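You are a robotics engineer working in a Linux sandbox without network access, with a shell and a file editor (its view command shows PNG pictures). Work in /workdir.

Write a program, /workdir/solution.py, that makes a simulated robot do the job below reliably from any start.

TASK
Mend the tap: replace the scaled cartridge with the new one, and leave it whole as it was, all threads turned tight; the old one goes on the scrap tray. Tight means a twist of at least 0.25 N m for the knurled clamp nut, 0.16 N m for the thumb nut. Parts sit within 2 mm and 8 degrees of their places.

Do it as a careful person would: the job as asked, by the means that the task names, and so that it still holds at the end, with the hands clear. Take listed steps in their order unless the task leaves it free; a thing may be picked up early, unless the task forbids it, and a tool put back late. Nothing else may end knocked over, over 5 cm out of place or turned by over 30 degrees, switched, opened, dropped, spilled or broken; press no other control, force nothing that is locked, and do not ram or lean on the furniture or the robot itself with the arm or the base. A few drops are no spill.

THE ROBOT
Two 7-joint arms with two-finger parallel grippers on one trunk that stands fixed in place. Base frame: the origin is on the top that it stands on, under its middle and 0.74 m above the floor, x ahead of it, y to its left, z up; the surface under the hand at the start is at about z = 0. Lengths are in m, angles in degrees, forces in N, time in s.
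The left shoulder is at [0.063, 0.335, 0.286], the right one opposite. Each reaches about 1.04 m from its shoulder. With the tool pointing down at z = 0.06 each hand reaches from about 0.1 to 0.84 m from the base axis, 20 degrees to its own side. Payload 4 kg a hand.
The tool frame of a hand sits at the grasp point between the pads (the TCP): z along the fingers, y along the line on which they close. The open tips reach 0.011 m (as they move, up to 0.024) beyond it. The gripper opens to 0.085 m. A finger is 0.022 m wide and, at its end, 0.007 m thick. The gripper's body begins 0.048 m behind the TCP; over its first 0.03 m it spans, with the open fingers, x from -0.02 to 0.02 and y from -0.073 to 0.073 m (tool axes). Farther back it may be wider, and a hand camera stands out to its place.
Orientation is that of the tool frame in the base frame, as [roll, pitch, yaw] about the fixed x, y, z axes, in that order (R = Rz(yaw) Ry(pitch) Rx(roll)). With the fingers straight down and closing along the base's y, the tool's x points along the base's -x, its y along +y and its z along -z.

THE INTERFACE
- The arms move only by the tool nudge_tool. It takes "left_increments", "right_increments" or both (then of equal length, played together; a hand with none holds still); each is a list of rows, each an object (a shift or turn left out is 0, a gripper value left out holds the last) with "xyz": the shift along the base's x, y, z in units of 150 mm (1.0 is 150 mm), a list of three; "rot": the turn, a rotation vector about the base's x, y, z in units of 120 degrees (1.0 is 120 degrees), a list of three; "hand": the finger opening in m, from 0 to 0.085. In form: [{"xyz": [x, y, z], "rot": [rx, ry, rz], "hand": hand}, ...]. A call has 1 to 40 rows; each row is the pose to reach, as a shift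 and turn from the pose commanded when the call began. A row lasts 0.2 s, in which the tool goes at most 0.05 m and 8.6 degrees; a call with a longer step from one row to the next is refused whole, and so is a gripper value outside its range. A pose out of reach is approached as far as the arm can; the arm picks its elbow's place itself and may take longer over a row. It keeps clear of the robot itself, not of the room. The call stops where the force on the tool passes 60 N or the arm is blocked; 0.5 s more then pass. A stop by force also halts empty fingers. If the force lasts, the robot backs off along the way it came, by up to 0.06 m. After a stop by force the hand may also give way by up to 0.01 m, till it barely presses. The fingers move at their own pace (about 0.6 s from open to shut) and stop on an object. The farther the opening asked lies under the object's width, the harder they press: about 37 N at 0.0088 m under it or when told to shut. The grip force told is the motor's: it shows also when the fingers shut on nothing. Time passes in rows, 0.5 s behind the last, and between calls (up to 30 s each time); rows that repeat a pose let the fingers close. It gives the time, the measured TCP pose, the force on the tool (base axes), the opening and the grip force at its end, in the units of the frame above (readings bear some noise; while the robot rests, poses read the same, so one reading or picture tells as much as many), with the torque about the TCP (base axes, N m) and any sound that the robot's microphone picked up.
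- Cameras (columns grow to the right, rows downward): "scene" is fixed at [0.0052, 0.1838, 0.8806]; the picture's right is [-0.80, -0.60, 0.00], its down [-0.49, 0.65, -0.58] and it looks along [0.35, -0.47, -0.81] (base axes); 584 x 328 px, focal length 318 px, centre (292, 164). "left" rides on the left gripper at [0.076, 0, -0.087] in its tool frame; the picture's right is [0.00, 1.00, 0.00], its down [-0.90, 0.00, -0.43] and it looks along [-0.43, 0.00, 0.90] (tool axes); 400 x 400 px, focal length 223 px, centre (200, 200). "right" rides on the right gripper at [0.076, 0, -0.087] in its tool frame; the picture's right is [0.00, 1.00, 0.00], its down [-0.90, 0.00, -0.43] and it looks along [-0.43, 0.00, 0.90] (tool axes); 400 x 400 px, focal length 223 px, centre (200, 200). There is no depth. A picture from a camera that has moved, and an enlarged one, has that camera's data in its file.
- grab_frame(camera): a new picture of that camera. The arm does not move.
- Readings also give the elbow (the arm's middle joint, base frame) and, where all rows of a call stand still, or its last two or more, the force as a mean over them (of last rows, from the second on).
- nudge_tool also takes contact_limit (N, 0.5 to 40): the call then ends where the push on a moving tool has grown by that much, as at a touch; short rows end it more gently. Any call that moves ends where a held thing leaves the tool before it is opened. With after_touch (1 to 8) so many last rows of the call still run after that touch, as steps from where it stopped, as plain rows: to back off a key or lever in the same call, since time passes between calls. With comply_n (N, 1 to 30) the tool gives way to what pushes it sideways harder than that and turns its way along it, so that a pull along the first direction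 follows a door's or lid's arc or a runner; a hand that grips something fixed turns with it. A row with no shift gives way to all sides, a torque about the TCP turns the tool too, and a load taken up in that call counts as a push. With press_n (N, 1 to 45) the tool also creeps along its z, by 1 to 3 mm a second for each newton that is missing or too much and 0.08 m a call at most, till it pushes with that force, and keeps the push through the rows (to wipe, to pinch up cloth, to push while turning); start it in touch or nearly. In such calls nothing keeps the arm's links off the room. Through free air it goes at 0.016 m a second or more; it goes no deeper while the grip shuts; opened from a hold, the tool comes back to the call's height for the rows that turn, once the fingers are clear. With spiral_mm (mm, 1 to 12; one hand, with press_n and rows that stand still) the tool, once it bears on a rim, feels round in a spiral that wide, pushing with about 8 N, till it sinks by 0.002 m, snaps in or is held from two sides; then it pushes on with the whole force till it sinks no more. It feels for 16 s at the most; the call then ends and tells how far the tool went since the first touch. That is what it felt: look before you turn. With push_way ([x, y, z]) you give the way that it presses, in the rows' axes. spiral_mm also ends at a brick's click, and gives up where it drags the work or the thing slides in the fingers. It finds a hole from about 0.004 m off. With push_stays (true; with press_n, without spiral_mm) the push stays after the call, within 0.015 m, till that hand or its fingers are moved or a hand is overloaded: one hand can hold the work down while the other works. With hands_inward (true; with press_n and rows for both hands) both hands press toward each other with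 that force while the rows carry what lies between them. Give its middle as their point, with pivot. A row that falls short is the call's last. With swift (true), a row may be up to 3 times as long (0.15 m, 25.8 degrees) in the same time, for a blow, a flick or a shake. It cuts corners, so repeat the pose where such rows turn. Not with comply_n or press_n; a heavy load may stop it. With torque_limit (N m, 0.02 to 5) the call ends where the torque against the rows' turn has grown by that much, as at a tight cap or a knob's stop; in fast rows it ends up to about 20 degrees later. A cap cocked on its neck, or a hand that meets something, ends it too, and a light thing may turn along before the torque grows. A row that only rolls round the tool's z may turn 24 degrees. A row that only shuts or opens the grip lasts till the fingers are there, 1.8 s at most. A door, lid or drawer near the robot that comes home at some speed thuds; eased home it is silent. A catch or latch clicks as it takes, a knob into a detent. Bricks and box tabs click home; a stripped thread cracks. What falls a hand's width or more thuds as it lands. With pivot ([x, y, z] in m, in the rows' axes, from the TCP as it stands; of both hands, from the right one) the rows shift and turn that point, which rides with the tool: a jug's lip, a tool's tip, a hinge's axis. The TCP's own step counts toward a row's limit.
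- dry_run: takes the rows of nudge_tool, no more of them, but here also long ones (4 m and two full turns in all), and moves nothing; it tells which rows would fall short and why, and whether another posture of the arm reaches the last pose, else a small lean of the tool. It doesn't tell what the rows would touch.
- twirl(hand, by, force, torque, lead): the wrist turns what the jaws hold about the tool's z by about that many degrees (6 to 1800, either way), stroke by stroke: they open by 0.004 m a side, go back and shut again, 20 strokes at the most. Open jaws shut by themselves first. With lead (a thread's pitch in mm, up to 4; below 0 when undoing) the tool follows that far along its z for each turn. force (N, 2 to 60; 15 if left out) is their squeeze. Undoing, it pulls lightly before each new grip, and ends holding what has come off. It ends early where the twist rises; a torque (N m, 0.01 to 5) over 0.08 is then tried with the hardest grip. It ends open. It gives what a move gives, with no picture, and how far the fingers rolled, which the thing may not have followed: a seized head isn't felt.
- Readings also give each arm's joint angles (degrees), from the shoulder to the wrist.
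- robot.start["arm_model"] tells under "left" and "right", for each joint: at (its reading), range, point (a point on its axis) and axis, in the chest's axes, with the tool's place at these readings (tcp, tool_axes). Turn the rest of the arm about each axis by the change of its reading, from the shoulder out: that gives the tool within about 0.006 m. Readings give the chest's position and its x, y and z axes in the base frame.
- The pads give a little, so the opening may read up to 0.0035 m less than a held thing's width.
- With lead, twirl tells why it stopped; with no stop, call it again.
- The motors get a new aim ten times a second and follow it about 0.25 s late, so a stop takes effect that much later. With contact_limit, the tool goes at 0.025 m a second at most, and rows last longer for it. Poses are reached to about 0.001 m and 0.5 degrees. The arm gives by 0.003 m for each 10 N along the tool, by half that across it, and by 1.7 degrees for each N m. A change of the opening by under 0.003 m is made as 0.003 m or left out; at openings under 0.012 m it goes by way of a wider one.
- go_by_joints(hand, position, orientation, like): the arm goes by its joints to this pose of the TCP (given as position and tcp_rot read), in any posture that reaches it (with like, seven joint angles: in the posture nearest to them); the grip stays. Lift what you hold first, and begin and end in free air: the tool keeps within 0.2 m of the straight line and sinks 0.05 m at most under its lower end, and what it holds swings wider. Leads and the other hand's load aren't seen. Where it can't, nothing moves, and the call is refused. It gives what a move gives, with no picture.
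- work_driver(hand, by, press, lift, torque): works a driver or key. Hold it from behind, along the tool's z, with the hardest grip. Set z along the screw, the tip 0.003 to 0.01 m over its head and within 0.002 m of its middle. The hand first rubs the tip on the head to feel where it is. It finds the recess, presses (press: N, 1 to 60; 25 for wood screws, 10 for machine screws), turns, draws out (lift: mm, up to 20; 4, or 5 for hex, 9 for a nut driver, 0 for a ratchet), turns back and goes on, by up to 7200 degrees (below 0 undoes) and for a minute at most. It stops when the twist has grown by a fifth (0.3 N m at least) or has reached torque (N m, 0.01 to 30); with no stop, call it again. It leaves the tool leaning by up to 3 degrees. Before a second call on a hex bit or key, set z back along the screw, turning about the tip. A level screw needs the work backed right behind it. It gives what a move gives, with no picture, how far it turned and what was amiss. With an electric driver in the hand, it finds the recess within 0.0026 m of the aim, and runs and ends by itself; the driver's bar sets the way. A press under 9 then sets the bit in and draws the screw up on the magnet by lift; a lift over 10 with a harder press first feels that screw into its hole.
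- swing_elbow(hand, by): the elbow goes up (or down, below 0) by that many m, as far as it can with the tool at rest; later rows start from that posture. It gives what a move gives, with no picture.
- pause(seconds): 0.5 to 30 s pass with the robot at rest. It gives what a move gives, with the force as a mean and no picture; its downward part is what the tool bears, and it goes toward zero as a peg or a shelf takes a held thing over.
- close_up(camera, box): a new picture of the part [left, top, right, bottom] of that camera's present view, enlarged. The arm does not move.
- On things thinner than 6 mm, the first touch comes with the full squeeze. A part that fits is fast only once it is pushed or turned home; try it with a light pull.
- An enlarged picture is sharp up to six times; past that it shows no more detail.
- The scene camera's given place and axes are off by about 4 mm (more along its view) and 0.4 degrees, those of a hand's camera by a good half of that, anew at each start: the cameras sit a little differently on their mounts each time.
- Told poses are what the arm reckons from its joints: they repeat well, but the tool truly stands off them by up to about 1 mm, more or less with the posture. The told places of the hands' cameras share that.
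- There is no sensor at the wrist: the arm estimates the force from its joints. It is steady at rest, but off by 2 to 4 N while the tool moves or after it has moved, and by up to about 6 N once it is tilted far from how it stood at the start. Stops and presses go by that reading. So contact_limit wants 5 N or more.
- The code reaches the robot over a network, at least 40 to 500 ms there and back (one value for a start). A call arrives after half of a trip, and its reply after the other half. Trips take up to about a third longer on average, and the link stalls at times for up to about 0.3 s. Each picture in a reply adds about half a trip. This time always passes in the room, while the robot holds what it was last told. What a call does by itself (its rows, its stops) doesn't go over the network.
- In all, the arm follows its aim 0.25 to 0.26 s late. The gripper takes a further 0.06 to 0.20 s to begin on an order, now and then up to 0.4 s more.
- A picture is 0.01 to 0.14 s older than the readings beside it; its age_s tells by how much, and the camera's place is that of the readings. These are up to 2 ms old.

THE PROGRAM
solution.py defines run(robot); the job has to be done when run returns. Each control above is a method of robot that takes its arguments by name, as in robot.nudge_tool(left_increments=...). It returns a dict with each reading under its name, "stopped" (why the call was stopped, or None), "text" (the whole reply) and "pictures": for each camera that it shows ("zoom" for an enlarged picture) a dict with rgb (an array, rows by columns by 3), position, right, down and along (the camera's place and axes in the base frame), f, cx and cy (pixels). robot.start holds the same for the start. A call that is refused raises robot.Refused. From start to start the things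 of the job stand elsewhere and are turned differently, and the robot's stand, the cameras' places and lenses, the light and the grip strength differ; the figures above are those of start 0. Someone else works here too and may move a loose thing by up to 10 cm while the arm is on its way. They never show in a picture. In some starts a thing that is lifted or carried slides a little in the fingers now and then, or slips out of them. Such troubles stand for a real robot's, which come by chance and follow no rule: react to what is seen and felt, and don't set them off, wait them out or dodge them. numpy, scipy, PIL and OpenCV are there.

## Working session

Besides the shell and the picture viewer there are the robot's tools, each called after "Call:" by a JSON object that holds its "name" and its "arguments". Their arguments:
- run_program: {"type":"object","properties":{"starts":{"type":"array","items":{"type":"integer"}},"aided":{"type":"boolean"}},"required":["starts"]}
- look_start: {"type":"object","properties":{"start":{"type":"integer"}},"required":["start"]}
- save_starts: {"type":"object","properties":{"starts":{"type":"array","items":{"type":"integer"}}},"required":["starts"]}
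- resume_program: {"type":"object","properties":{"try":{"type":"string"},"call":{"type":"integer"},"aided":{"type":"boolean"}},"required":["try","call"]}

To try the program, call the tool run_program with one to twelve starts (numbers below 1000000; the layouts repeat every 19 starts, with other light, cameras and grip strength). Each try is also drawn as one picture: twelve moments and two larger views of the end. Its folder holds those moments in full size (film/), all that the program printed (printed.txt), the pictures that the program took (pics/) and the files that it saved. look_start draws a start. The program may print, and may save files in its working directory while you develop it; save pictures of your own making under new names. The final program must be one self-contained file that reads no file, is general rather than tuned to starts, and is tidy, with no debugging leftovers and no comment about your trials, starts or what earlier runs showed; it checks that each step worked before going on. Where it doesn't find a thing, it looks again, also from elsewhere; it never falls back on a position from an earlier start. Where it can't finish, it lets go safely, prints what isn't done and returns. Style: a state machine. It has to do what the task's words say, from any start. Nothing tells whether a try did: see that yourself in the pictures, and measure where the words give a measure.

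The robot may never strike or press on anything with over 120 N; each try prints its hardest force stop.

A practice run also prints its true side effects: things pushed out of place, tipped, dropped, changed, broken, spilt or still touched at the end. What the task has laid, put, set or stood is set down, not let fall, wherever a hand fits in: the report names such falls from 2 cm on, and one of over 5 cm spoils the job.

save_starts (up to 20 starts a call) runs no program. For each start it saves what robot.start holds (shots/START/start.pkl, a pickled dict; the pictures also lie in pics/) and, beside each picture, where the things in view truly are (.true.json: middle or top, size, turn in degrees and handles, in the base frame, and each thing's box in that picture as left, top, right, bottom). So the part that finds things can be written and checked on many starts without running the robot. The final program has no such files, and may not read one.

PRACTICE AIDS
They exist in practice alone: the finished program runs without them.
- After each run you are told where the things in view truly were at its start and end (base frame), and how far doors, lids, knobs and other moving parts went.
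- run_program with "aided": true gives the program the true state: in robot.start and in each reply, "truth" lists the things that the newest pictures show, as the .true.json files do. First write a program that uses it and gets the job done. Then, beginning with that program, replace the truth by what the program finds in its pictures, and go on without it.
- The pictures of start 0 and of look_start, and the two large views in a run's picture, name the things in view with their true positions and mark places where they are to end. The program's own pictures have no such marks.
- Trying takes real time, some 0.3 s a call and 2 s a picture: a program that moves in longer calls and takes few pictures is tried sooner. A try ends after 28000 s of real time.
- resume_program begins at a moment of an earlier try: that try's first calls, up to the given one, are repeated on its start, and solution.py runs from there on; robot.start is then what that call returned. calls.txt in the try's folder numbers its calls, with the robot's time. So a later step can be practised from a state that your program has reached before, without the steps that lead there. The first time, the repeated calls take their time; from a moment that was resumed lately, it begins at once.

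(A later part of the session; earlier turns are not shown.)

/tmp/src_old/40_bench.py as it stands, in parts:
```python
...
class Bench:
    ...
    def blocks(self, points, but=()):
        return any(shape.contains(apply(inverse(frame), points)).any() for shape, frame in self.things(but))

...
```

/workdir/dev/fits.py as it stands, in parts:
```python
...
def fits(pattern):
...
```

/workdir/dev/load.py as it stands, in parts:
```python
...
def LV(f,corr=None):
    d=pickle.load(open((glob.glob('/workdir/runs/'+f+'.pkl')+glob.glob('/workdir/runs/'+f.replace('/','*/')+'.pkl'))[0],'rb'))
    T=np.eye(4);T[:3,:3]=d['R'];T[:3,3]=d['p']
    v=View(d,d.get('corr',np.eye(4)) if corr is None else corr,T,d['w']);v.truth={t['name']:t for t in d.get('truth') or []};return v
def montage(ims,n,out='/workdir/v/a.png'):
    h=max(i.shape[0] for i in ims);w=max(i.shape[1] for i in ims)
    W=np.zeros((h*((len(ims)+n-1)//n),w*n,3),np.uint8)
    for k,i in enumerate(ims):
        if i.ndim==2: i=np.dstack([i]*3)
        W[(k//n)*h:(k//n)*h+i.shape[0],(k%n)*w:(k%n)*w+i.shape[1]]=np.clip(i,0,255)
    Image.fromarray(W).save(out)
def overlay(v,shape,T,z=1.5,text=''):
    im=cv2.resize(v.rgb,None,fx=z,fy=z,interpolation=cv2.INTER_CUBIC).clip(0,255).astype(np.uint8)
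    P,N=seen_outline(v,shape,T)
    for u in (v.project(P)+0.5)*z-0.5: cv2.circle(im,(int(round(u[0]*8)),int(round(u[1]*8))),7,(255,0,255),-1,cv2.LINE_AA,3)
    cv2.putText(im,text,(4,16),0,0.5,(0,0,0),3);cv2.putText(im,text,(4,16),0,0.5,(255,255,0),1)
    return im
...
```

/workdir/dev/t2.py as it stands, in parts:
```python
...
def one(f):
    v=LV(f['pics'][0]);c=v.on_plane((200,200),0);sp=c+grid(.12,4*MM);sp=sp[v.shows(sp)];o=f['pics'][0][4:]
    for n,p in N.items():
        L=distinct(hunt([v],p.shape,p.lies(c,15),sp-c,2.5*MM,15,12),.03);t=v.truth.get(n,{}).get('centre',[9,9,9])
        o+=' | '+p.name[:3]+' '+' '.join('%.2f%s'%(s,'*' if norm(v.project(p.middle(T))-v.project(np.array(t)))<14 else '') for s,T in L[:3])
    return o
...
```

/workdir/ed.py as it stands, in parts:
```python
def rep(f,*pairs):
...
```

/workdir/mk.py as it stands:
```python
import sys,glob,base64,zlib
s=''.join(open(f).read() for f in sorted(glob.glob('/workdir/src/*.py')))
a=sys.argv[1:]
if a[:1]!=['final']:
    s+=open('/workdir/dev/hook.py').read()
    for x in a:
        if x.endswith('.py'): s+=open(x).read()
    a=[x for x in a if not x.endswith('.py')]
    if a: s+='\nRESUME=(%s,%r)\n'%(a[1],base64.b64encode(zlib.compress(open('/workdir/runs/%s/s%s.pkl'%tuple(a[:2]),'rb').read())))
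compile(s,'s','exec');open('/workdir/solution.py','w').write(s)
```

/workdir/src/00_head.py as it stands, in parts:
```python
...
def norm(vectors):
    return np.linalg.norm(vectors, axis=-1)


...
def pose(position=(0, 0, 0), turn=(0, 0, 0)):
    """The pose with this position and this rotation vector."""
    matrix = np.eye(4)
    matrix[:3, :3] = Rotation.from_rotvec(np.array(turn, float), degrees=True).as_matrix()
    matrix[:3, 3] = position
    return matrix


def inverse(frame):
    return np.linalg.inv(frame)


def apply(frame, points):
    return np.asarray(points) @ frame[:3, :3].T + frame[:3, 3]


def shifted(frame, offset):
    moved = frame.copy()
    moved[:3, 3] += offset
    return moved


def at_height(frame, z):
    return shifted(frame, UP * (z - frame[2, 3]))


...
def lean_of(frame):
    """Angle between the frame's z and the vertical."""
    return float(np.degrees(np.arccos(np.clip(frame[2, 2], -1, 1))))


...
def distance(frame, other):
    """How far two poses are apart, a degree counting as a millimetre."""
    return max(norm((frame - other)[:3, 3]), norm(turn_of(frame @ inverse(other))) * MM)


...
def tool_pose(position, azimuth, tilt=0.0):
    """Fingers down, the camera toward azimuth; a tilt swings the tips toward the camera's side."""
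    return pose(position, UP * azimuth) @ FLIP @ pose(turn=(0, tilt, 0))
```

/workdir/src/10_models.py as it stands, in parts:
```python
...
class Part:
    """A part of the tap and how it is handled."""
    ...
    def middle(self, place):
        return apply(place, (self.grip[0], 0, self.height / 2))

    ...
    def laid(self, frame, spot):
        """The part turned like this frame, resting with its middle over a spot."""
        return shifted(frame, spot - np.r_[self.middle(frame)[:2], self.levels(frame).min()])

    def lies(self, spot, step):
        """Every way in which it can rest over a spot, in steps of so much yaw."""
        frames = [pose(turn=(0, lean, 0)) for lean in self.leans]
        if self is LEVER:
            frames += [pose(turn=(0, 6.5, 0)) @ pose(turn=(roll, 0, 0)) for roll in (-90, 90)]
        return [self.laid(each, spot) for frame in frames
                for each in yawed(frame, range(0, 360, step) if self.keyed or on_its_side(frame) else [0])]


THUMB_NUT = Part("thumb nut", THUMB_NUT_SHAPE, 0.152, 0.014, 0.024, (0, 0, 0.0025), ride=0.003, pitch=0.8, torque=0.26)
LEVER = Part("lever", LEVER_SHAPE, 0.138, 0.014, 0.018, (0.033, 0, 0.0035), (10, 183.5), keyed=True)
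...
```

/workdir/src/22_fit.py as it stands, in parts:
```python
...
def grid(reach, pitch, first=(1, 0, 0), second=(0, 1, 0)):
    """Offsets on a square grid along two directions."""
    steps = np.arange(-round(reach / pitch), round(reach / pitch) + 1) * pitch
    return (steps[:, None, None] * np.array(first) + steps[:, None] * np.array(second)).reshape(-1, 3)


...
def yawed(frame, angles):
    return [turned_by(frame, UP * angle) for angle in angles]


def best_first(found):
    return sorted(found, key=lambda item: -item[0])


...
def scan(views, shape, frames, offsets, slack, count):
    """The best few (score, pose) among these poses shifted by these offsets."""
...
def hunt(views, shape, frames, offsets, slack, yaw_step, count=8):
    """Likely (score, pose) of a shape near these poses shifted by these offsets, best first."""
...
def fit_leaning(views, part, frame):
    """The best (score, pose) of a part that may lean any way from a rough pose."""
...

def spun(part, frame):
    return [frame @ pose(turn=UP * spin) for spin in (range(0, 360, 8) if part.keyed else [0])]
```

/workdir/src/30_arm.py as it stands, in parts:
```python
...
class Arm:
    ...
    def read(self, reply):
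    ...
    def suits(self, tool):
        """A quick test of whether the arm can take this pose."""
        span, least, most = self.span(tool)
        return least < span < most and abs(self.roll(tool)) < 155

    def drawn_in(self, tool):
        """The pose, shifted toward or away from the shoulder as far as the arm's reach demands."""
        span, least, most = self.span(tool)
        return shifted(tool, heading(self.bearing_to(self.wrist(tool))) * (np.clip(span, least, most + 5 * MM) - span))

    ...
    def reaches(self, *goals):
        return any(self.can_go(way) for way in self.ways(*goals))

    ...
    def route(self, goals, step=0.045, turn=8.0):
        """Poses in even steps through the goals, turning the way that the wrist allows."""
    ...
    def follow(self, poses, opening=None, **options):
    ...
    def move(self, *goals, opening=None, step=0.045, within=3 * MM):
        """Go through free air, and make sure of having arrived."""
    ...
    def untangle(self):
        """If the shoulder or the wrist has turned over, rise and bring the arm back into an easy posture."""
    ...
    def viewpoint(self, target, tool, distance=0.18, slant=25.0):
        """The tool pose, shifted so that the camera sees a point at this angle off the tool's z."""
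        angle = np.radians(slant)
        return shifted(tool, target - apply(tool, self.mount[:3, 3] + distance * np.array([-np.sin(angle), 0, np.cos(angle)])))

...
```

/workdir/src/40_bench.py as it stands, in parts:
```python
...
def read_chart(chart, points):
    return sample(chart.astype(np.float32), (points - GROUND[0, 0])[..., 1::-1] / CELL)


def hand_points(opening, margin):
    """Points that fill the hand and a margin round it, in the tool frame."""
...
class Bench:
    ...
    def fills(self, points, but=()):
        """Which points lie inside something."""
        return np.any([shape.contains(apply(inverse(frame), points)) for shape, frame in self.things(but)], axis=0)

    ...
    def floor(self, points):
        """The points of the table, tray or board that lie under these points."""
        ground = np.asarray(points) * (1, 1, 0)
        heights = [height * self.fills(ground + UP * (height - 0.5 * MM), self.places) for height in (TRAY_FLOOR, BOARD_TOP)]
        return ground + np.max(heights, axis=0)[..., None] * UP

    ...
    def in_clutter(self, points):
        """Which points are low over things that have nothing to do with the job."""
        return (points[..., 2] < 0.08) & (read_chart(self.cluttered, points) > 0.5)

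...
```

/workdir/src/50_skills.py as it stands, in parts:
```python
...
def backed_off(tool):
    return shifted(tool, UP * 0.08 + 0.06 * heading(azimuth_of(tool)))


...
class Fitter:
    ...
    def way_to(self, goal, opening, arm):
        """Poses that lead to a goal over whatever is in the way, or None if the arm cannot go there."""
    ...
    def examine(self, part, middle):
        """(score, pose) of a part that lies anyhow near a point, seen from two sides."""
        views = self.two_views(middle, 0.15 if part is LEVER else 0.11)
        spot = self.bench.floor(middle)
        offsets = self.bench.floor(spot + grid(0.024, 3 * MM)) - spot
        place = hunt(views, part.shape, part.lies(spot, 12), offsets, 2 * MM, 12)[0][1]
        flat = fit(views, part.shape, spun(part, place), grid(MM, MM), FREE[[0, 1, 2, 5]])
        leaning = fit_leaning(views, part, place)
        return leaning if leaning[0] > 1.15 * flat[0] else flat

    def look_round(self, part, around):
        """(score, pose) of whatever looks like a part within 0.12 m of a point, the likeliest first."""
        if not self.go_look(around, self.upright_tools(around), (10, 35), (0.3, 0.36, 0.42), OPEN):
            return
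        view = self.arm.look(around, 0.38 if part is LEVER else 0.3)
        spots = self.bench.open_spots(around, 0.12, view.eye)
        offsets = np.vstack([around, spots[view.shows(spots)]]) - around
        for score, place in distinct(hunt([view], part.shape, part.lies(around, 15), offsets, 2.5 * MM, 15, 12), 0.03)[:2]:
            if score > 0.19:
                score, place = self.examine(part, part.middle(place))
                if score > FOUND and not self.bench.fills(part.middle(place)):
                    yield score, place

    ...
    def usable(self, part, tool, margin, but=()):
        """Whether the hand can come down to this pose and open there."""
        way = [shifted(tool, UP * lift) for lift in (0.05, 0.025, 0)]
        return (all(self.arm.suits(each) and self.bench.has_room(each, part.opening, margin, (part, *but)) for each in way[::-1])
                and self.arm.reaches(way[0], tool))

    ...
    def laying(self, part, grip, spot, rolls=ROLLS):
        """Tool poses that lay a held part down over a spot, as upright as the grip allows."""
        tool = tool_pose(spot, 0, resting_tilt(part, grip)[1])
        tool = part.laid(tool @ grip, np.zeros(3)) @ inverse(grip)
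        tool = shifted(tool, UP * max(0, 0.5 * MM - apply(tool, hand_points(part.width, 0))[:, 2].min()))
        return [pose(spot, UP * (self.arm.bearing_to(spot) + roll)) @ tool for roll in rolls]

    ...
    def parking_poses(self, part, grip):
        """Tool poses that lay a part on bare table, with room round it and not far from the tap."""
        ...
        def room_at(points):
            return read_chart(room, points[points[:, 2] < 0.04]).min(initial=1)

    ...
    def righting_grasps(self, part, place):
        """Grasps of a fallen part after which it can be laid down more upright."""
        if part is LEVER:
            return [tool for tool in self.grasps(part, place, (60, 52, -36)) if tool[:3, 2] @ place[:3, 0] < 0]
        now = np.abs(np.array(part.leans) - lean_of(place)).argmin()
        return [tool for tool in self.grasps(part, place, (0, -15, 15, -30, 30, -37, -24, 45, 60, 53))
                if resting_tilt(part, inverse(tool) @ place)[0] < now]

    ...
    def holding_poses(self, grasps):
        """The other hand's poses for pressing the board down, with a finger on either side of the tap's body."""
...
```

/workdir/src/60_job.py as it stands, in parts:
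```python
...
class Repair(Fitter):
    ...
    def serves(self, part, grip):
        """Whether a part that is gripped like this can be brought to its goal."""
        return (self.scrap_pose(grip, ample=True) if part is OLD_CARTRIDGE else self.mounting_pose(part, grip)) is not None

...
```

```bash
cd /workdir && cat dev/hook.py; echo ------; cat dev/drop.py; echo ------; cat lg.sh; echo ------; cat dev/st.py; echo -----; cat dev/load.py; echo ----; cat ed.py dev/ed.py 2>/dev/null; ls; ls dev
```

```text
# ======== development hooks
import pickle, sys, time, os, traceback
np.set_printoptions(precision=2, suppress=True, linewidth=200)
_L = open('log.txt', 'w'); _N = [0, 0]; _J = []
def _log(*a): print(*a, file=_L, flush=True)
def _d(T): return '%s y%.1f l%.1f' % ((T[:3, 3] / MM).round(1), yaw_of(T), lean_of(T))
def _g(T): return '%s pitch %.1f spin %.1f' % ((T[:3, 3] / MM).round(2), bearing([-T[2, 2], T[0, 2]]), yaw_of(FLIP @ T))
class _Robot:
    def __init__(s, r): s.r = r; s.start = r.start; s.Refused = r.Refused; s.t = 0; s.truth = {}
    def __getattr__(s, n):
        def f(**k):
            try: r = getattr(s.r, n)(**k)
            except s.Refused as e: _log('   REFUSED', n, e); raise
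            _N[0] += 1; s.t = r.get('t', s.t)
            for t in r.get('truth') or []: s.truth[t['name']] = t
            h = k.get('hand') or ('left' if 'left_increments' in k else 'right')
            opt = {a: b for a, b in k.items() if 'increments' not in a and a not in ('hand', 'push_way')}
            if n == 'nudge_tool' and 'short' in r['text']:
                i = r['text'].index('short'); _log('  #%d SHORT' % _N[0], np.array(r[h + '_position']) * 1000, r[h + '_joint angles'], r['text'][max(0, i - 60):i + 160].replace('\n', ' '))
            if n == 'dry_run':
                if 'fall short' in r['text']: _log('   dry', r['text'][:130])
            elif n not in ('grab_frame', 'close_up') and (opt or r['stopped'] or r.get('heard') or len(k.get(h + '_increments', [])) == 1 and k[h + '_increments'][0].get('hand') == 0) and (r.get('heard') or 'unscrew' not in [x.name for x in traceback.extract_stack()] or 'torque_limit' in k):
                ex = {a: b for a, b in r.items() if not a.startswith(('left', 'right', 'chest', 'stopped')) and a not in ('t', 'text', 'stopped', 'pictures', 'truth')}
                _log('  #%d %s %s' % (_N[0], h[0], n[:5]), *opt.items(), np.array(r[h + '_position']) * 1000, 'F', np.array(r[h + '_contact_force']), 'M%.2f' % r[h + '_moment'][2], 'w%.1f' % (r[h + '_opening'] * 1000), r[h + '_elbow'] if 'push_stays' in k or n == 'swing_elbow' else '', (r['stopped'] or '')[:70], str(ex)[:200] if ex else '')
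            return r
        return f
_look = Arm.look
def _l(s, *a, **k):
    v = _look(s, *a, **k); _N[1] += 1; v.n = _N[1]
    pickle.dump(dict(rgb=v.rgb.astype(np.uint8), position=v.told[:3, 3], right=v.told[:3, 0], down=v.told[:3, 1], along=v.told[:3, 2], f=v.focal, cx=v.centre[0] + .5, cy=v.centre[1] + .5, p=v.tool[:3, 3], R=v.tool[:3, :3], w=v.opening, corr=s.correction, truth=list(s.robot.truth.values())), open('p%d.pkl' % _N[1], 'wb'))
    return v
Arm.look = _l
def _wrap(name, show):
    f = globals()[name]
    def g(*a, **k):
        t = time.process_time(); r = f(*a, **k)
        if name in ('fit', 'hunt') and r:
            s, T = r if name == 'fit' else r[0]
            for v in a[0]:
                if s > getattr(v, 'best', -1): v.best = s; np.save('o%d.npy' % v.n, np.r_[[[s, s]], v.project(seen_outline(v, a[1], T)[0])])
        _log('   ', sys._getframe(1).f_code.co_name, name, show(a, r), '%.1fs' % (time.process_time() - t)); return r
    globals()[name] = g
_wrap('fit', lambda a, r: 'p%s %.2f %s' % ([v.n for v in a[0]], r[0], _d(r[1])))
_wrap('hunt', lambda a, r: 'p%s %.2f %s' % ([v.n for v in a[0]], r[0][0], _d(r[0][1])) if r else '-')
_wrap('camera_correction', lambda a, r: 'n%d %s %s dots %s mis %.2f' % (len(a[0]), r[0][:3, 3] / MM, turn_of(r[0]), r[1].mean(0) / MM, r[2] / MM))
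_cg = Fitter.check_grip
def _c(s):
    g = s.grip; r = _cg(s); _log('    grip', _g(g), '->', _g(s.grip), r); return r
Fitter.check_grip = _c
_ti = Trouble.__init__
def _t(s, *a):
    Exception.__init__(s, a[0][:90]); j = _J[0]; _log('!! TROUBLE', *a); print('#%d' % _N[0], end=' ')
Trouble.__init__ = _t
_PARTS = {p.name: p for p in COVERS + [OLD_CARTRIDGE, NEW_CARTRIDGE]}
_SH = {k: v for k, v in list(globals().items()) if k.endswith('_SHAPE')}
class _P(pickle.Pickler):
    def persistent_id(s, o):
        if isinstance(o, Part): return o.name
        if isinstance(o, Shape): return next(k for k, v in _SH.items() if v is o)
        if isinstance(o, _Robot): return 'robot'
        if isinstance(o, Arm): return 'arm:' + o.name
        if isinstance(o, Bench): return 'bench'
def _state(name):
    f = getattr(Repair, name)
    def g(s):
        _J[1:] = [name]
        _log('== #%d t%.0f' % (_N[0], s.arm.robot.t), name, s.part.name if s.part else '')
        _P(open('s%d.pkl' % _N[0], 'wb')).dump((name, {k: v for k, v in s.__dict__.items() if not callable(v) and k != 'troubles'}, s.bench.__dict__, [s.arm.__dict__, s.helper.__dict__]))
        return f(s)
    g.__name__ = name; setattr(Repair, name, g)
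for _n in 'find_tap calibrate chart search take_off put_down fetch set_on fasten inspect tip_lever_over turn_lever_over recover give_up'.split():
    if hasattr(Repair, _n): _state(_n)
RESUME = None
def run(robot):
    r = _Robot(robot)
    if RESUME:
        import io, base64, zlib
        j = Repair.__new__(Repair); objs = {'robot': r, 'bench': Bench(), 'arm:left': Arm.__new__(Arm), 'arm:right': Arm.__new__(Arm), **_PARTS, **_SH}
        u = pickle.Unpickler(io.BytesIO(zlib.decompress(base64.b64decode(RESUME[1])))); u.persistent_load = objs.get
        name, jd, bd, ad = u.load(); _N[0] = RESUME[0]
        for d in ad: objs['arm:' + d['name']].__dict__.update(d)
        A = Arm; globals()['Arm'] = lambda robot, n: objs['arm:' + n]; j.__init__(r); globals()['Arm'] = A
        j.__dict__.update(jd); j.bench.__dict__.update(bd)
        j.find_tap = getattr(j, name)
    else:
        j = Repair(r)
    _J[:] = [j]
    if 'setup' in globals(): setup(j)
    try: j.run()
    except Exception: print(traceback.format_exc()[-700:]); _log(traceback.format_exc())
    _log('END cpu %.0f' % time.process_time())
------

def setup(j):
    rng = np.random.default_rng(int(np.asarray(j.arm.whole_picture['rgb']).sum())); done = set()
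    def drop(s):
        done.add(s.part); s.check_grip()
        tool = first(s.parking_poses(s.part, s.grip))
        for _ in range(9):
            tilt, h = rng.choice([0, 30, 50, 65, -40]), rng.uniform(0.06, 0.14)
            goal = tool_pose(tool[:3, 3] + UP * h, azimuth_of(tool) if tilt <= 0 else s.arm.bearing_to(tool[:3, 3]) + rng.uniform(-70, 70), tilt)
            if s.arm.suits(goal) and s.bench.has_room(goal, OPEN, 0.01) and s.way_to(goal, None, s.arm): break
        s.travel(goal); _log('DROP', s.part.name, tilt, round(h, 3), _d(goal))
        s.arm.follow([s.arm.tool], s.part.width + 0.012); s.arm.least_opening = None
        raise j.arm.robot.Refused('drop')
    for name in ('put_down', 'set_on'):
        def g(s, f=getattr(Repair, name)):
            if s.part not in done:
                try: drop(s)
                except s.troubles: return s.recover
            return f(s)
        g.__name__ = name; setattr(Repair, name, g)
------
cut -c1-200 /workdir/runs/$1/log.txt | sed 's/stopped in row [0-9]* ([a-z]* hand): the force on the tool changed.*/TOUCH/; s/  */ /g; s/(.contact_limit., 7.0)/feel/; s/ nudge//; s/(.lead., [-0-9.]*) //; s/.fingers rolled.: //' | grep -v '^ *\(File\|~\|state =\|return\|try\)'
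------
import io,types
def state(run,n):
    SH={k:v for k,v in globals().items() if k.endswith('_SHAPE')};r=types.SimpleNamespace(Refused=KeyError)
    objs={'robot':r,'bench':Bench(),'arm:left':Arm.__new__(Arm),'arm:right':Arm.__new__(Arm),**{p.name:p for p in COVERS+[OLD_CARTRIDGE,NEW_CARTRIDGE]},**SH}
    u=pickle.Unpickler(open('/workdir/runs/%s/s%d.pkl'%(run,n),'rb'));u.persistent_load=objs.get;name,jd,bd,ad=u.load()
    for d in ad: objs['arm:'+d['name']].__dict__.update(d)
    j=Repair.__new__(Repair);j.__dict__.update(jd);j.bench.__dict__.update(bd);j.troubles=(Trouble,);return j
Arm.can_go=lambda *a:True
-----
import glob,pickle,sys,json
from PIL import Image
exec(compile(''.join(open(f).read() for f in sorted(glob.glob('/workdir/src/*.py'))),'src','exec'))
np.set_printoptions(precision=4,suppress=True,linewidth=200)
def LV(f,corr=None):
    d=pickle.load(open((glob.glob('/workdir/runs/'+f+'.pkl')+glob.glob('/workdir/runs/'+f.replace('/','*/')+'.pkl'))[0],'rb'))
    T=np.eye(4);T[:3,:3]=d['R'];T[:3,3]=d['p']
    v=View(d,d.get('corr',np.eye(4)) if corr is None else corr,T,d['w']);v.truth={t['name']:t for t in d.get('truth') or []};return v
def montage(ims,n,out='/workdir/v/a.png'):
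    h=max(i.shape[0] for i in ims);w=max(i.shape[1] for i in ims)
    W=np.zeros((h*((len(ims)+n-1)//n),w*n,3),np.uint8)
    for k,i in enumerate(ims):
        if i.ndim==2: i=np.dstack([i]*3)
        W[(k//n)*h:(k//n)*h+i.shape[0],(k%n)*w:(k%n)*w+i.shape[1]]=np.clip(i,0,255)
    Image.fromarray(W).save(out)
def overlay(v,shape,T,z=1.5,text=''):
    im=cv2.resize(v.rgb,None,fx=z,fy=z,interpolation=cv2.INTER_CUBIC).clip(0,255).astype(np.uint8)
    P,N=seen_outline(v,shape,T)
    for u in (v.project(P)+0.5)*z-0.5: cv2.circle(im,(int(round(u[0]*8)),int(round(u[1]*8))),7,(255,0,255),-1,cv2.LINE_AA,3)
    cv2.putText(im,text,(4,16),0,0.5,(0,0,0),3);cv2.putText(im,text,(4,16),0,0.5,(255,255,0),1)
    return im
def desc(T): return '%s yaw %.1f lean %.1f'%((T[:3,3]/MM).round(2),yaw_of(T),lean_of(T))
----
def rep(f,*pairs):
    import glob
    f=glob.glob('/workdir/src/%s*'%f)[0] if '/' not in f else f
    s=open(f).read()
    for a,b in zip(pairs[::2],pairs[1::2]):
        if isinstance(a,tuple):
            i=s.index(a[0]);j=s.index(a[1],i) if a[1] else len(s);s=s[:i]+b+s[j:]
        else:
            assert s.count(a)==1,(s.count(a),a);s=s.replace(a,b)
    open(f,'w').write(s)
dev
ed.py
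lg.sh
mk.py
mont.py
pics
pv.py
runs
shots
solution.py
src
start0
tools_list.py
v
c1.py
cl.py
corr0.npy
drop.py
e1.py
e10.py
e11.py
e12.py
e13.py
e14.py
e15.py
e2.py
e3.py
e4.py
e5.py
e6.py
e7.py
e8.py
e9.py
fits.py
g1.py
gap.py
geo.py
hook.py
load.py
m1.py
m2.py
m3.py
m4.py
m5.py
m6.py
plan.py
rel.py
rs.py
s1.py
s2.py
sc.py
sr.py
st.py
t1.py
t2.py
xlib.py
```

```bash
cd /workdir && cp -r src /workdir/dev/src_bak1 && cat > /tmp/e.py <<'EOF'
import sys; sys.path.insert(0,'/workdir')
from ed import rep
rep('30',
"""        self.follow(self.route([at_height(self.tool, 0.2), self.drawn_in(at_height(self.tool, 0.4))], 0.028))
""",
"""        self.follow(self.route([at_height(self.tool, max(self.tool[2, 3], 0.22)), self.drawn_in(at_height(self.tool, 0.4))], 0.028))
""")
rep('40',
"""        points = apply(tool, hand_points(opening, margin))
        return points[:, 2].min() > -1.5 * margin and not self.fills(np.maximum(points, (-9, -9, 7 * MM)), but).any()
""",
"""        points = apply(tool, hand_points(opening, margin))
        return points[:, 2].min() > -1.5 * margin and not self.blocks(np.maximum(points, (-9, -9, 7 * MM)), but).any()
""",
"""    def has_room(self, tool""",
"""    def blocks(self, points, but=()):
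        \"\"\"Which points lie inside something, or low over things that have nothing to do with the job.\"\"\"
        return self.fills(points, but) | ((points[..., 2] < 0.08) & (read_chart(self.cluttered, points) > 0.5))

    def has_room(self, tool""",
("    def in_clutter(", "    def elbow_room"), "",
"""        return spots[~self.fills(rays).any(1)]""",
"""        return spots[~self.blocks(rays).any(1)]""")
rep('50',
"""def first(options):
    return next(iter(options), None)
""",
"""def first(options):
    return next(iter(options), None)


def varied(tools, apart):
    \"\"\"These poses without those that are close to an earlier one.\"\"\"
    kept = []
    for tool in tools:
        if all(distance(tool, other) > apart for other in kept):
            kept.append(tool)
            yield tool
""",
"""self.bench.fills(placed, ["other arm"]).any()""", """self.bench.blocks(placed, ["other arm"]).any()""",
"""        goal = tool_pose((0.17, side * 0.64, 0.38), side * 70)
        aside = np.array([0.38, side * 0.45, 0.38])
""",
"""        goal = tool_pose((0.11, side * 0.7, 0.3), side * 20)
        aside = np.array([0.42, side * 0.48, 0.34])
""",
("        for tool, distance, slant in product(tools, distances, slants):", "    # ---- looking"),
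"""        self.arm.untangle()
        clearance = UP * (0.045 if self.held else 0.02)
        goals = (self.arm.viewpoint(target, *how) for how in product(tools, distances, slants))
        goals = (goal for goal in goals if self.arm.suits(goal) and self.bench.has_room(shifted(goal, -clearance), OPEN, 0.01))
        way = first(filter(None, (self.way_to(goal, opening, self.arm) for goal in islice(varied(goals, 0.035), MOST_TRIALS))))
        if way:
            self.arm.move(*way, opening=opening)
        return bool(way)

""",
"PAD = 0.008", "MOST_TRIALS = 10  # of poses that are checked for reach before one is chosen\nPAD = 0.008",
("    def usable(self, part, tool, margin", "    def laying("),
"""    def has_access(self, part, tool, margin, but=()):
        \"\"\"Whether there is room for the hand to come down to this pose and open there.\"\"\"
        way = (shifted(tool, UP * lift) for lift in (0, 0.025, 0.05))
        return all(self.arm.suits(each) and self.bench.has_room(each, part.opening, margin, (part, *but)) for each in way)

    def reachable(self, tools, most=MOST_TRIALS):
        return (tool for tool in islice(varied(tools, 4 * MM), most) if self.arm.reaches(shifted(tool, UP * 0.05), tool))

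    def accessible(self, part, tools, but=(), margins=MARGINS):
        \"\"\"Those of these poses at which the hand has room, the ones with ample room first.\"\"\"
        return (tool for margin in margins for tool in tools if self.has_access(part, tool, margin, but))

    def first_usable(self, part, tools, but=(), margins=MARGINS):
        return first(self.reachable(self.accessible(part, tools, but, margins)))

""",
"""                if room_at(apply(tool, load)) > 0.012 and room_at(apply(tool, hand)) > 0 and self.usable(part, tool, MARGINS[0]):""",
"""                if room_at(apply(tool, load)) > 0.012 and room_at(apply(tool, hand)) > 0 and self.has_access(part, tool, MARGINS[0]):""",
"""        tool = first(hold for hold in self.holding_poses([self.arm.tool]) if self.helper.reaches(backed_off(hold), hold))
""",
"""        self.helper.untangle()
        holds = islice(self.holding_poses([self.arm.tool]), 2 * MOST_TRIALS)
        tool = first(hold for hold in holds if self.helper.reaches(backed_off(hold), hold))
""")
rep('60',
"""            try:
                state = state()
""",
"""            try:
                if state not in (self.recover, self.give_up):
                    self.arm.untangle()
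                state = state()
""",
"""            tool = first(tool for tool in islice(self.parking_poses(part, self.grip), 30)
                         if self.first_usable(part, self.righting_grasps(part, tool @ self.grip)) is not None)
        if tool is None:
            tool = first(self.parking_poses(part, self.grip))
""",
"""            tool = first(self.reachable(tool for tool in islice(self.parking_poses(part, self.grip), 30)
                                        if first(self.accessible(part, self.righting_grasps(part, tool @ self.grip))) is not None))
        if tool is None:
            tool = first(self.reachable(self.parking_poses(part, self.grip), 40))
""",
"""            best = first(tool for margin in MARGINS for tool in tools
                         if self.serves(part, inverse(tool) @ place) and self.usable(part, tool, margin))
""",
"""            best = first(tool for tool in self.reachable(self.accessible(part, tools), 60) if self.serves(part, inverse(tool) @ place))
""",
"""            if all(self.usable(LEVER, tool, MARGINS[1]) for tool in arc[::8]):""",
"""            if all(self.has_access(LEVER, tool, MARGINS[1]) for tool in arc[::8]) and self.arm.reaches(*arc[::8]):""",
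"""(tool := first(self.parking_poses(self.held, self.grip)))""", """(tool := first(self.reachable(self.parking_poses(self.held, self.grip))))""")
EOF
python /tmp/e.py && python mk.py && grep -n "usable(" src/*.py; cat pv.py; cat dev/sr.py dev/rs.py dev/t2.py
```

```text
src/50_skills.py:270:    def first_usable(self, part, tools, but=(), margins=MARGINS):
src/50_skills.py:285:        return self.first_usable(OLD_CARTRIDGE, tools, margins=MARGINS[:1] if ample else MARGINS)
src/50_skills.py:292:        return self.first_usable(part, tools, ["tap"])
src/60_job.py:168:        tool = self.first_usable(part, self.removal_grasps(part, place), ["tap"])
src/60_job.py:283:            best = self.first_usable(part, self.righting_grasps(part, place))
src/60_job.py:285:            best = self.first_usable(part, tools[self.failed(self.fetch):] + tools)
src/60_job.py:295:        tool = self.first_usable(LEVER, [pinch(LEVER, point, bearing(way) + side, tilt) for tilt in (0, 25, -25) for side in (90, -90)])
import sys,os
exec(open('/workdir/dev/load.py').read())
a=sys.argv[1:];n=int(a[0]);ims=[]
for x in a[1:]:
    if '_' in x: run=x;continue
    raw=x.endswith('r');ed=x.endswith('e');x=x.rstrip('re');v=LV(run+'/p'+x)
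    im=v.rgb.astype(np.uint8).copy();f='/workdir/runs/%s/o%s.npy'%(run,x);t=run+' p'+x
    if ed: im=np.dstack([(norm(v.edge_field(0.9))*255).astype(np.uint8)]*3)
    if os.path.exists(f) and not raw:
        o=np.load(f);t+=' %.2f'%o[0,0]
        for u in o[1:]: cv2.circle(im,(int(round(u[0]*8)),int(round(u[1]*8))),5,(255,0,255),-1,cv2.LINE_AA,3)
    cv2.putText(im,t,(4,16),0,0.5,(0,0,0),3);cv2.putText(im,t,(4,16),0,0.5,(255,255,0),1);ims.append(im)
montage(ims,n)
# for each search: truth of the part, and the examine results
exec(open('/workdir/dev/load.py').read());import re
N={'thumb nut':'thumb nut','lever':'tap lever','dome cover':'dome cover','clamp nut':'knurled clamp nut','scaled cartridge':'scaled cartridge','new cartridge':'new cartridge'}
for f in sorted(glob.glob('/workdir/runs/%s/log.txt'%sys.argv[1])):
    run=f.split('/')[-2];print(run);o=None;n=0
    for l in open(f):
        if l.startswith('DROP'):
            m=re.match(r'DROP (\D+) (-?\d+) (\S+) \[([^\]]+)',l);part=m[1];o='  %s t%s h%s %s:'%(part[:6],m[2],m[3],np.array(m[4].split(),float)[:2].astype(int));last=None;n=0;sc=[]
        if l.startswith('==') and o and l.split()[3] not in('recover','search','chart'): print(o,sc[:7],len(sc));o=None
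        m=re.match(r'\s+(\w+) (fit|hunt) p\[([\d, ]+)\] ([\d.]+) \[([^\]]+)\] y(\S+) l(\S+)',l)
        if m and o:
            t=LV(run+'/p'+m[3].split(',')[-1].strip()).truth.get(N[part],{'centre':[0,0,0]});c=np.array(t['centre'])
            if m[1]=='look_round' and (last is None or norm(c-last)>.002):
                n+=1;last=c
                if n<4: o+=' %s/%s'%((c/MM).astype(int),t.get('tilt'))
            if m[1] in('look_round','fit_leaning'): sc.append(m[1][0]+m[4][1:]+('*' if norm(np.array(m[5].split(),float)*MM-c)<.04 else ''))
exec(open('/workdir/dev/load.py').read());exec(open('/workdir/dev/fits.py').read())
from collections import defaultdict
F=sum((fits(p) for p in sys.argv[1:]),[]);P={p.name:p for p in COVERS+[OLD_CARTRIDGE,NEW_CARTRIDGE]}
def shape_of(f):
    p=P.get(f['part'])
    if f['fn']!='check_tap': return p.shape,f['fn']+' '+p.name
    if f['kind']=='hunt': return BOARD_SHAPE,'board'
    b=Bench();full=[OLD_CARTRIDGE if f['state']=='take_off' else NEW_CARTRIDGE]+COVERS
    b.stack=full[:full.index(p)+(f['state']=='take_off')]
    return b.top_shape(),'tap '+(b.stack[-1].name if b.stack else 'bare')
S=defaultdict(list)
for f in F:
    if f['fn'] not in('check_tap','check_place') or f['state'] not in('take_off','set_on','fetch','put_down') or f['score']<.15 or f['lean']>20: continue
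    sh,k=shape_of(f);v=LV(f['pics'][0]);T0=f['T']@pose(turn=(0,10*(f['lean']>6),0));s,T=refine([v],sh,T0,SLIDE);S[k].append((s,f['score'],norm((T-T0)[:3,3])/MM))
for k,x in sorted(S.items()): x=np.array(x);print(k,len(x),'new %.2f/%.2f old %.2f/%.2f shift %.2f/%.2f'%(x[:,0].min(),x[:,0].mean(),x[:,1].min(),x[:,1].mean(),x[:,2].mean(),x[:,2].max()))
exec(open('/workdir/dev/load.py').read());exec(open('/workdir/dev/fits.py').read())
from multiprocessing import Pool
N={'thumb nut':THUMB_NUT,'tap lever':LEVER,'dome cover':DOME,'knurled clamp nut':CLAMP_NUT,'scaled cartridge':OLD_CARTRIDGE}
def one(f):
    v=LV(f['pics'][0]);c=v.on_plane((200,200),0);sp=c+grid(.12,4*MM);sp=sp[v.shows(sp)];o=f['pics'][0][4:]
    for n,p in N.items():
        L=distinct(hunt([v],p.shape,p.lies(c,15),sp-c,2.5*MM,15,12),.03);t=v.truth.get(n,{}).get('centre',[9,9,9])
        o+=' | '+p.name[:3]+' '+' '.join('%.2f%s'%(s,'*' if norm(v.project(p.middle(T))-v.project(np.array(t)))<14 else '') for s,T in L[:3])
    return o
F=[f for p in sys.argv[1:] for f in fits(p) if f['fn']=='look_round' and f['part']!='new cartridge']
for o in Pool(2).map(one,F): print(o)
```

```bash
cd /workdir && python pv.py 4 030_start14 23 24 136r 136 030_start22 22 23 22e 23e
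```

```text
(no output)
```

View /workdir/v/a.png

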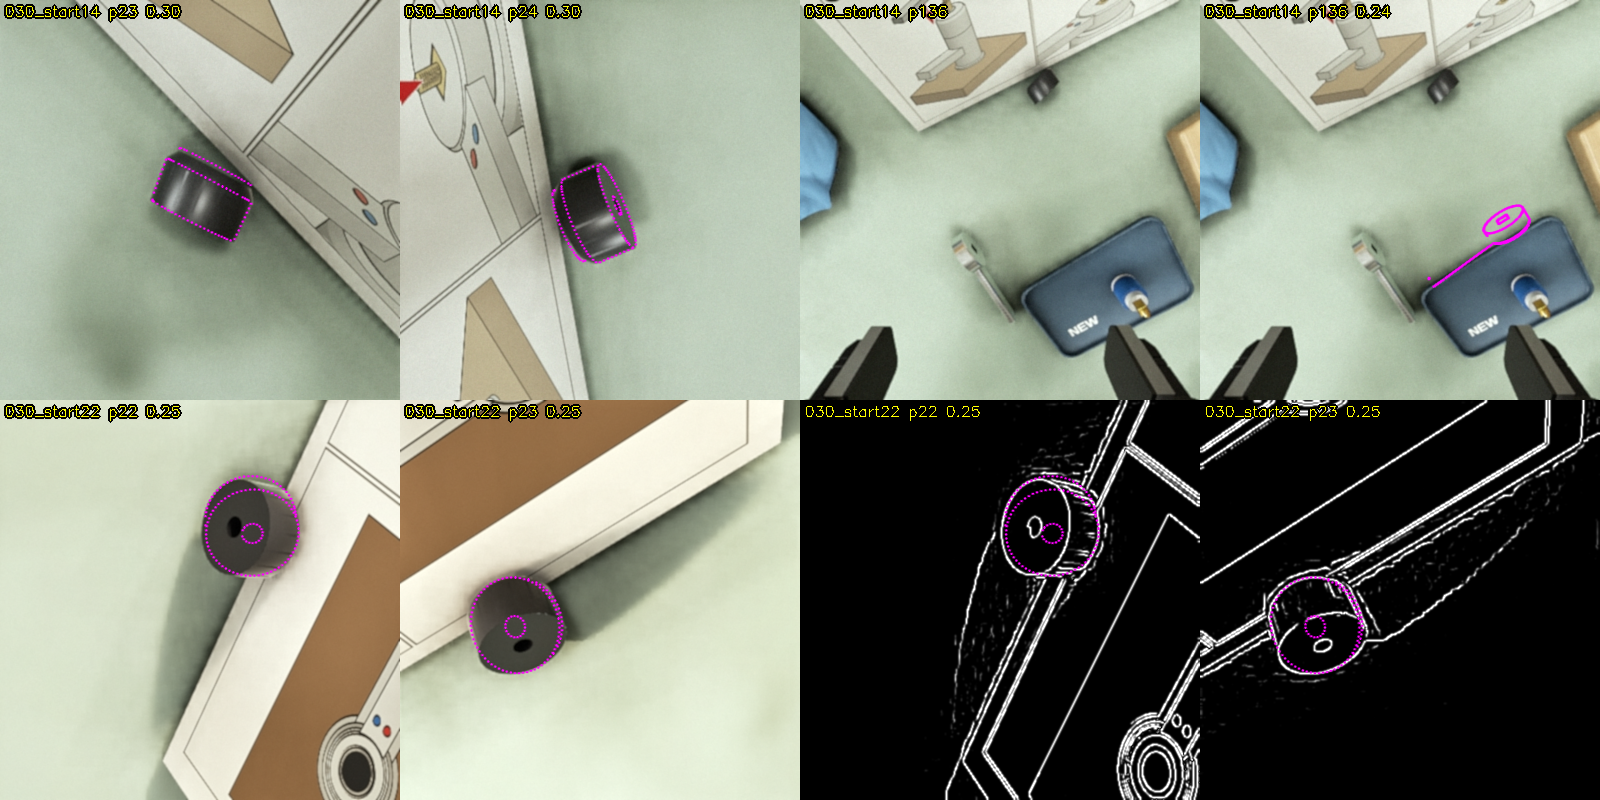

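```bash
cd /workdir && cat dev/fits.py && cat > /tmp/e.py <<'EOF'
import sys; sys.path.insert(0,'/workdir')
from ed import rep
rep('10',
("    def lies(self, spot, step):", "THUMB_NUT = Part("),
'''    def lies(self, spot, step, leans=None):
        """Every way in which it can rest over a spot, flat or else at these leans, in steps of so much yaw."""
        frames = [pose(turn=(0, lean, 0)) for lean in leans or self.leans]
        if self is LEVER:
            frames += [pose(turn=(0, 6.5, 0)) @ pose(turn=(roll, 0, 0)) for roll in (-90, 90)]
        return [self.laid(each, spot) for frame in frames
                for each in yawed(frame, range(0, 360, step) if self.keyed or 0 < round(lean_of(frame)) < 180 else [0])]


''')
rep('22',
"def spun(part, frame):",
'''def fit_fallen(views, part, spot, offsets):
    """The best (score, pose) of a part that rests anyhow near a spot: flat, or propped up on something."""
    rough = hunt(views, part.shape, part.lies(spot, 12), offsets, 2 * MM, 12)[0][1]
    flat = fit(views, part.shape, spun(part, rough), grid(MM, MM), FREE[[0, 1, 2, 5]])
    propped = scan(views, part.shape, part.lies(spot, 20, range(-10, 200, 20)), offsets, 2 * MM, 3)
    leaning = best_first(fit_leaning(views, part, frame) for _, frame in [flat, *propped])[0]
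    return leaning if leaning[0] > 1.15 * flat[0] else flat


def spun(part, frame):''')
rep('50',
("        offsets = self.bench.floor(spot + grid(0.024", "    def look_round("),
'''        return fit_fallen(views, part, spot, self.bench.floor(spot + grid(0.024, 3 * MM)) - spot)

''')
EOF
python /tmp/e.py && cat > dev/t3.py <<'EOF'
exec(open('/workdir/dev/load.py').read());exec(open('/workdir/dev/fits.py').read())
from multiprocessing import Pool
import time
N={'thumb nut':'thumb nut','lever':'tap lever','dome cover':'dome cover','clamp nut':'knurled clamp nut','scaled cartridge':'scaled cartridge','new cartridge':'new cartridge'}
P={p.name:p for p in COVERS+[OLD_CARTRIDGE,NEW_CARTRIDGE]}
def one(f):
    V=[LV(x) for x in f['pics']];p=P[f['part']];spot=p.middle(f['T'])*(1,1,0);t0=time.process_time()
    if not V: return None
    s,T=fit_fallen(V,p,spot,grid(.024,3*MM));t=V[-1].truth.get(N[p.name],{});c=np.array(t.get('centre',[9,9,9]));c0=np.array(V[0].truth.get(N[p.name],{}).get('centre',[9,9,9]))
    d=norm(p.middle(T)-c)
    return p.name,norm((spot-c)[:2])<.04,s,f['score'],lean_of(T),t.get('tilt'),d/MM,norm(c-c0)/MM,f['pics'][0][4:],time.process_time()-t0
F=[f for p in sys.argv[1:] for f in fits(p) if f['fn']=='examine' and f['kind']=='hunt' and f['part']!='new cartridge' and f['pics']]
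from collections import defaultdict
C=defaultdict(int);G=[]
for f in F:
    k=(f['pics'][0].split('/')[0],f['part']);C[k]+=1
    if C[k]<=5:G.append(f)
R=[r for r in Pool(2).map(one,G) if r]
for n in P:
    print(n,'false:',sorted([round(r[2],2) for r in R if r[0]==n and not r[1]])[::-1][:8],'t %.0f'%np.mean([r[-1] for r in R if r[0]==n] or [0]))
    for r in R:
        if r[0]==n and r[1]: print('   %.2f (%.2f) lean %.0f/%s d%.0f mv%.0f %s'%r[2:9])
EOF
time python dev/t3.py '030*'
```

```text
import re
def fits(pattern):
    out=[]
    for f in sorted(glob.glob('/workdir/runs/%s/log.txt'%pattern)):
        run=f.split('/')[-2];st=None
        for l in open(f):
            if l.startswith('=='): w=l.split();st=(w[3],' '.join(w[4:]))
            m=re.match(r'\s+(\w+) (fit|hunt) p\[([\d, ]+)\] ([\d.]+) \[([^\]]+)\] y(\S+) l(\S+)',l)
            if m: out.append(dict(run=run,state=st[0],part=st[1],fn=m[1],kind=m[2],pics=[run+'/p'+x.strip() for x in m[3].split(',')],score=float(m[4]),T=pose(np.array(m[5].split(),float)*MM,UP*float(m[6])),lean=float(m[7])))
    return out
clamp nut false: [0.67, 0.65, 0.61] t 3
   0.58 (0.43) lean 180/180 d1 mv0 start14/p185
   0.69 (0.68) lean 0/0 d1 mv0 start25/p40
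   0.64 (0.63) lean 180/175 d8 mv0 start35/p40
   0.48 (0.47) lean 90/90 d1 mv0 start36/p65
   0.47 (0.47) lean 90/90 d1 mv0 start36/p117
   0.48 (0.46) lean 90/90 d1 mv0 start36/p119
   0.45 (0.47) lean 90/90 d1 mv0 start36/p121
   0.48 (0.47) lean 90/90 d1 mv0 start36/p123
dome cover false: [0.61, 0.28, 0.27, 0.27, 0.22] t 2
   0.46 (0.46) lean 90/90 d1 mv0 start14/p179
   0.61 (0.58) lean 180/179 d0 mv0 start24/p35
   0.59 (0.58) lean 0/0 d1 mv0 start25/p34
   0.58 (0.51) lean 0/0 d0 mv0 start35/p34
   0.59 (0.19) lean 151/150 d1 mv0 start36/p41
   0.59 (0.55) lean 180/139 d37 mv0 start37/p36
lever false: [0.55, 0.55, 0.52, 0.4, 0.29, 0.23, 0.23, 0.21] t 6
   0.53 (0.48) lean 10/10 d6 mv0 start25/p28
   0.53 (0.49) lean 10/10 d5 mv0 start35/p28
thumb nut false: [0.25, 0.24, 0.18, 0.17, 0.17, 0.15, 0.15, 0.15] t 2
   0.30 (0.30) lean 90/90 d1 mv0 start14/p23
   0.30 (0.30) lean 90/90 d2 mv0 start14/p39
   0.38 (0.31) lean 180/82 d26 mv0 start21/p26
   0.44 (0.25) lean 128/126 d2 mv0 start22/p22
   0.44 (0.22) lean 127/126 d1 mv0 start22/p24
   0.42 (0.23) lean 127/126 d2 mv0 start22/p34
   0.47 (0.44) lean 90/90 d1 mv0 start24/p23
   0.59 (0.52) lean 0/0 d1 mv0 start25/p22
   0.60 (0.59) lean 0/0 d1 mv0 start35/p22
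   0.59 (0.58) lean 0/0 d1 mv0 start36/p22
   0.62 (0.61) lean 0/0 d1 mv0 start37/p24
scaled cartridge false: [0.49, 0.47, 0.37, 0.33, 0.21, 0.2, 0.19, 0.19] t 5
   0.38 (0.17) lean 79/79 d2 mv0 start14/p192
   0.41 (0.15) lean 79/79 d2 mv0 start14/p239
   0.12 (0.13) lean 108/79 d10 mv0 start14/p243
   0.16 (0.22) lean 145/90 d22 mv1 start25/p49
   0.43 (0.23) lean 89/90 d2 mv1 start25/p52
   0.36 (0.23) lean 89/90 d3 mv1 start25/p66
   0.41 (0.34) lean 90/90 d6 mv0 start36/p70
   0.41 (0.33) lean 90/90 d6 mv0 start36/p80
   0.44 (0.36) lean 90/90 d6 mv0 start36/p90
   0.41 (0.36) lean 90/90 d6 mv0 start36/p93
new cartridge false: [] t 0
real	2m46.894s
user	5m24.310s
sys	0m1.649s
```

```bash
cd /workdir && cat > /tmp/f.py <<'EOF'
exec(open('/workdir/dev/t3.py').read().split('R=[r')[0])
ims=[]
for f in G:
    V=[LV(x) for x in f['pics']];p=P[f['part']];spot=p.middle(f['T'])*(1,1,0)
    c=np.array(V[-1].truth.get(N[p.name],{}).get('centre',[9,9,9]))
    if norm((spot-c)[:2])>.04 and f['score']>.24:
        s,T=fit_fallen(V,p,spot,grid(.024,3*MM));ims.append(overlay(V[0],p.shape,T,.65,'%s %.2f %s'%(p.name[:5],s,f['pics'][0][9:])))
montage(ims,6)
EOF
python /tmp/f.py '030*'
```

```text
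(no output)
```

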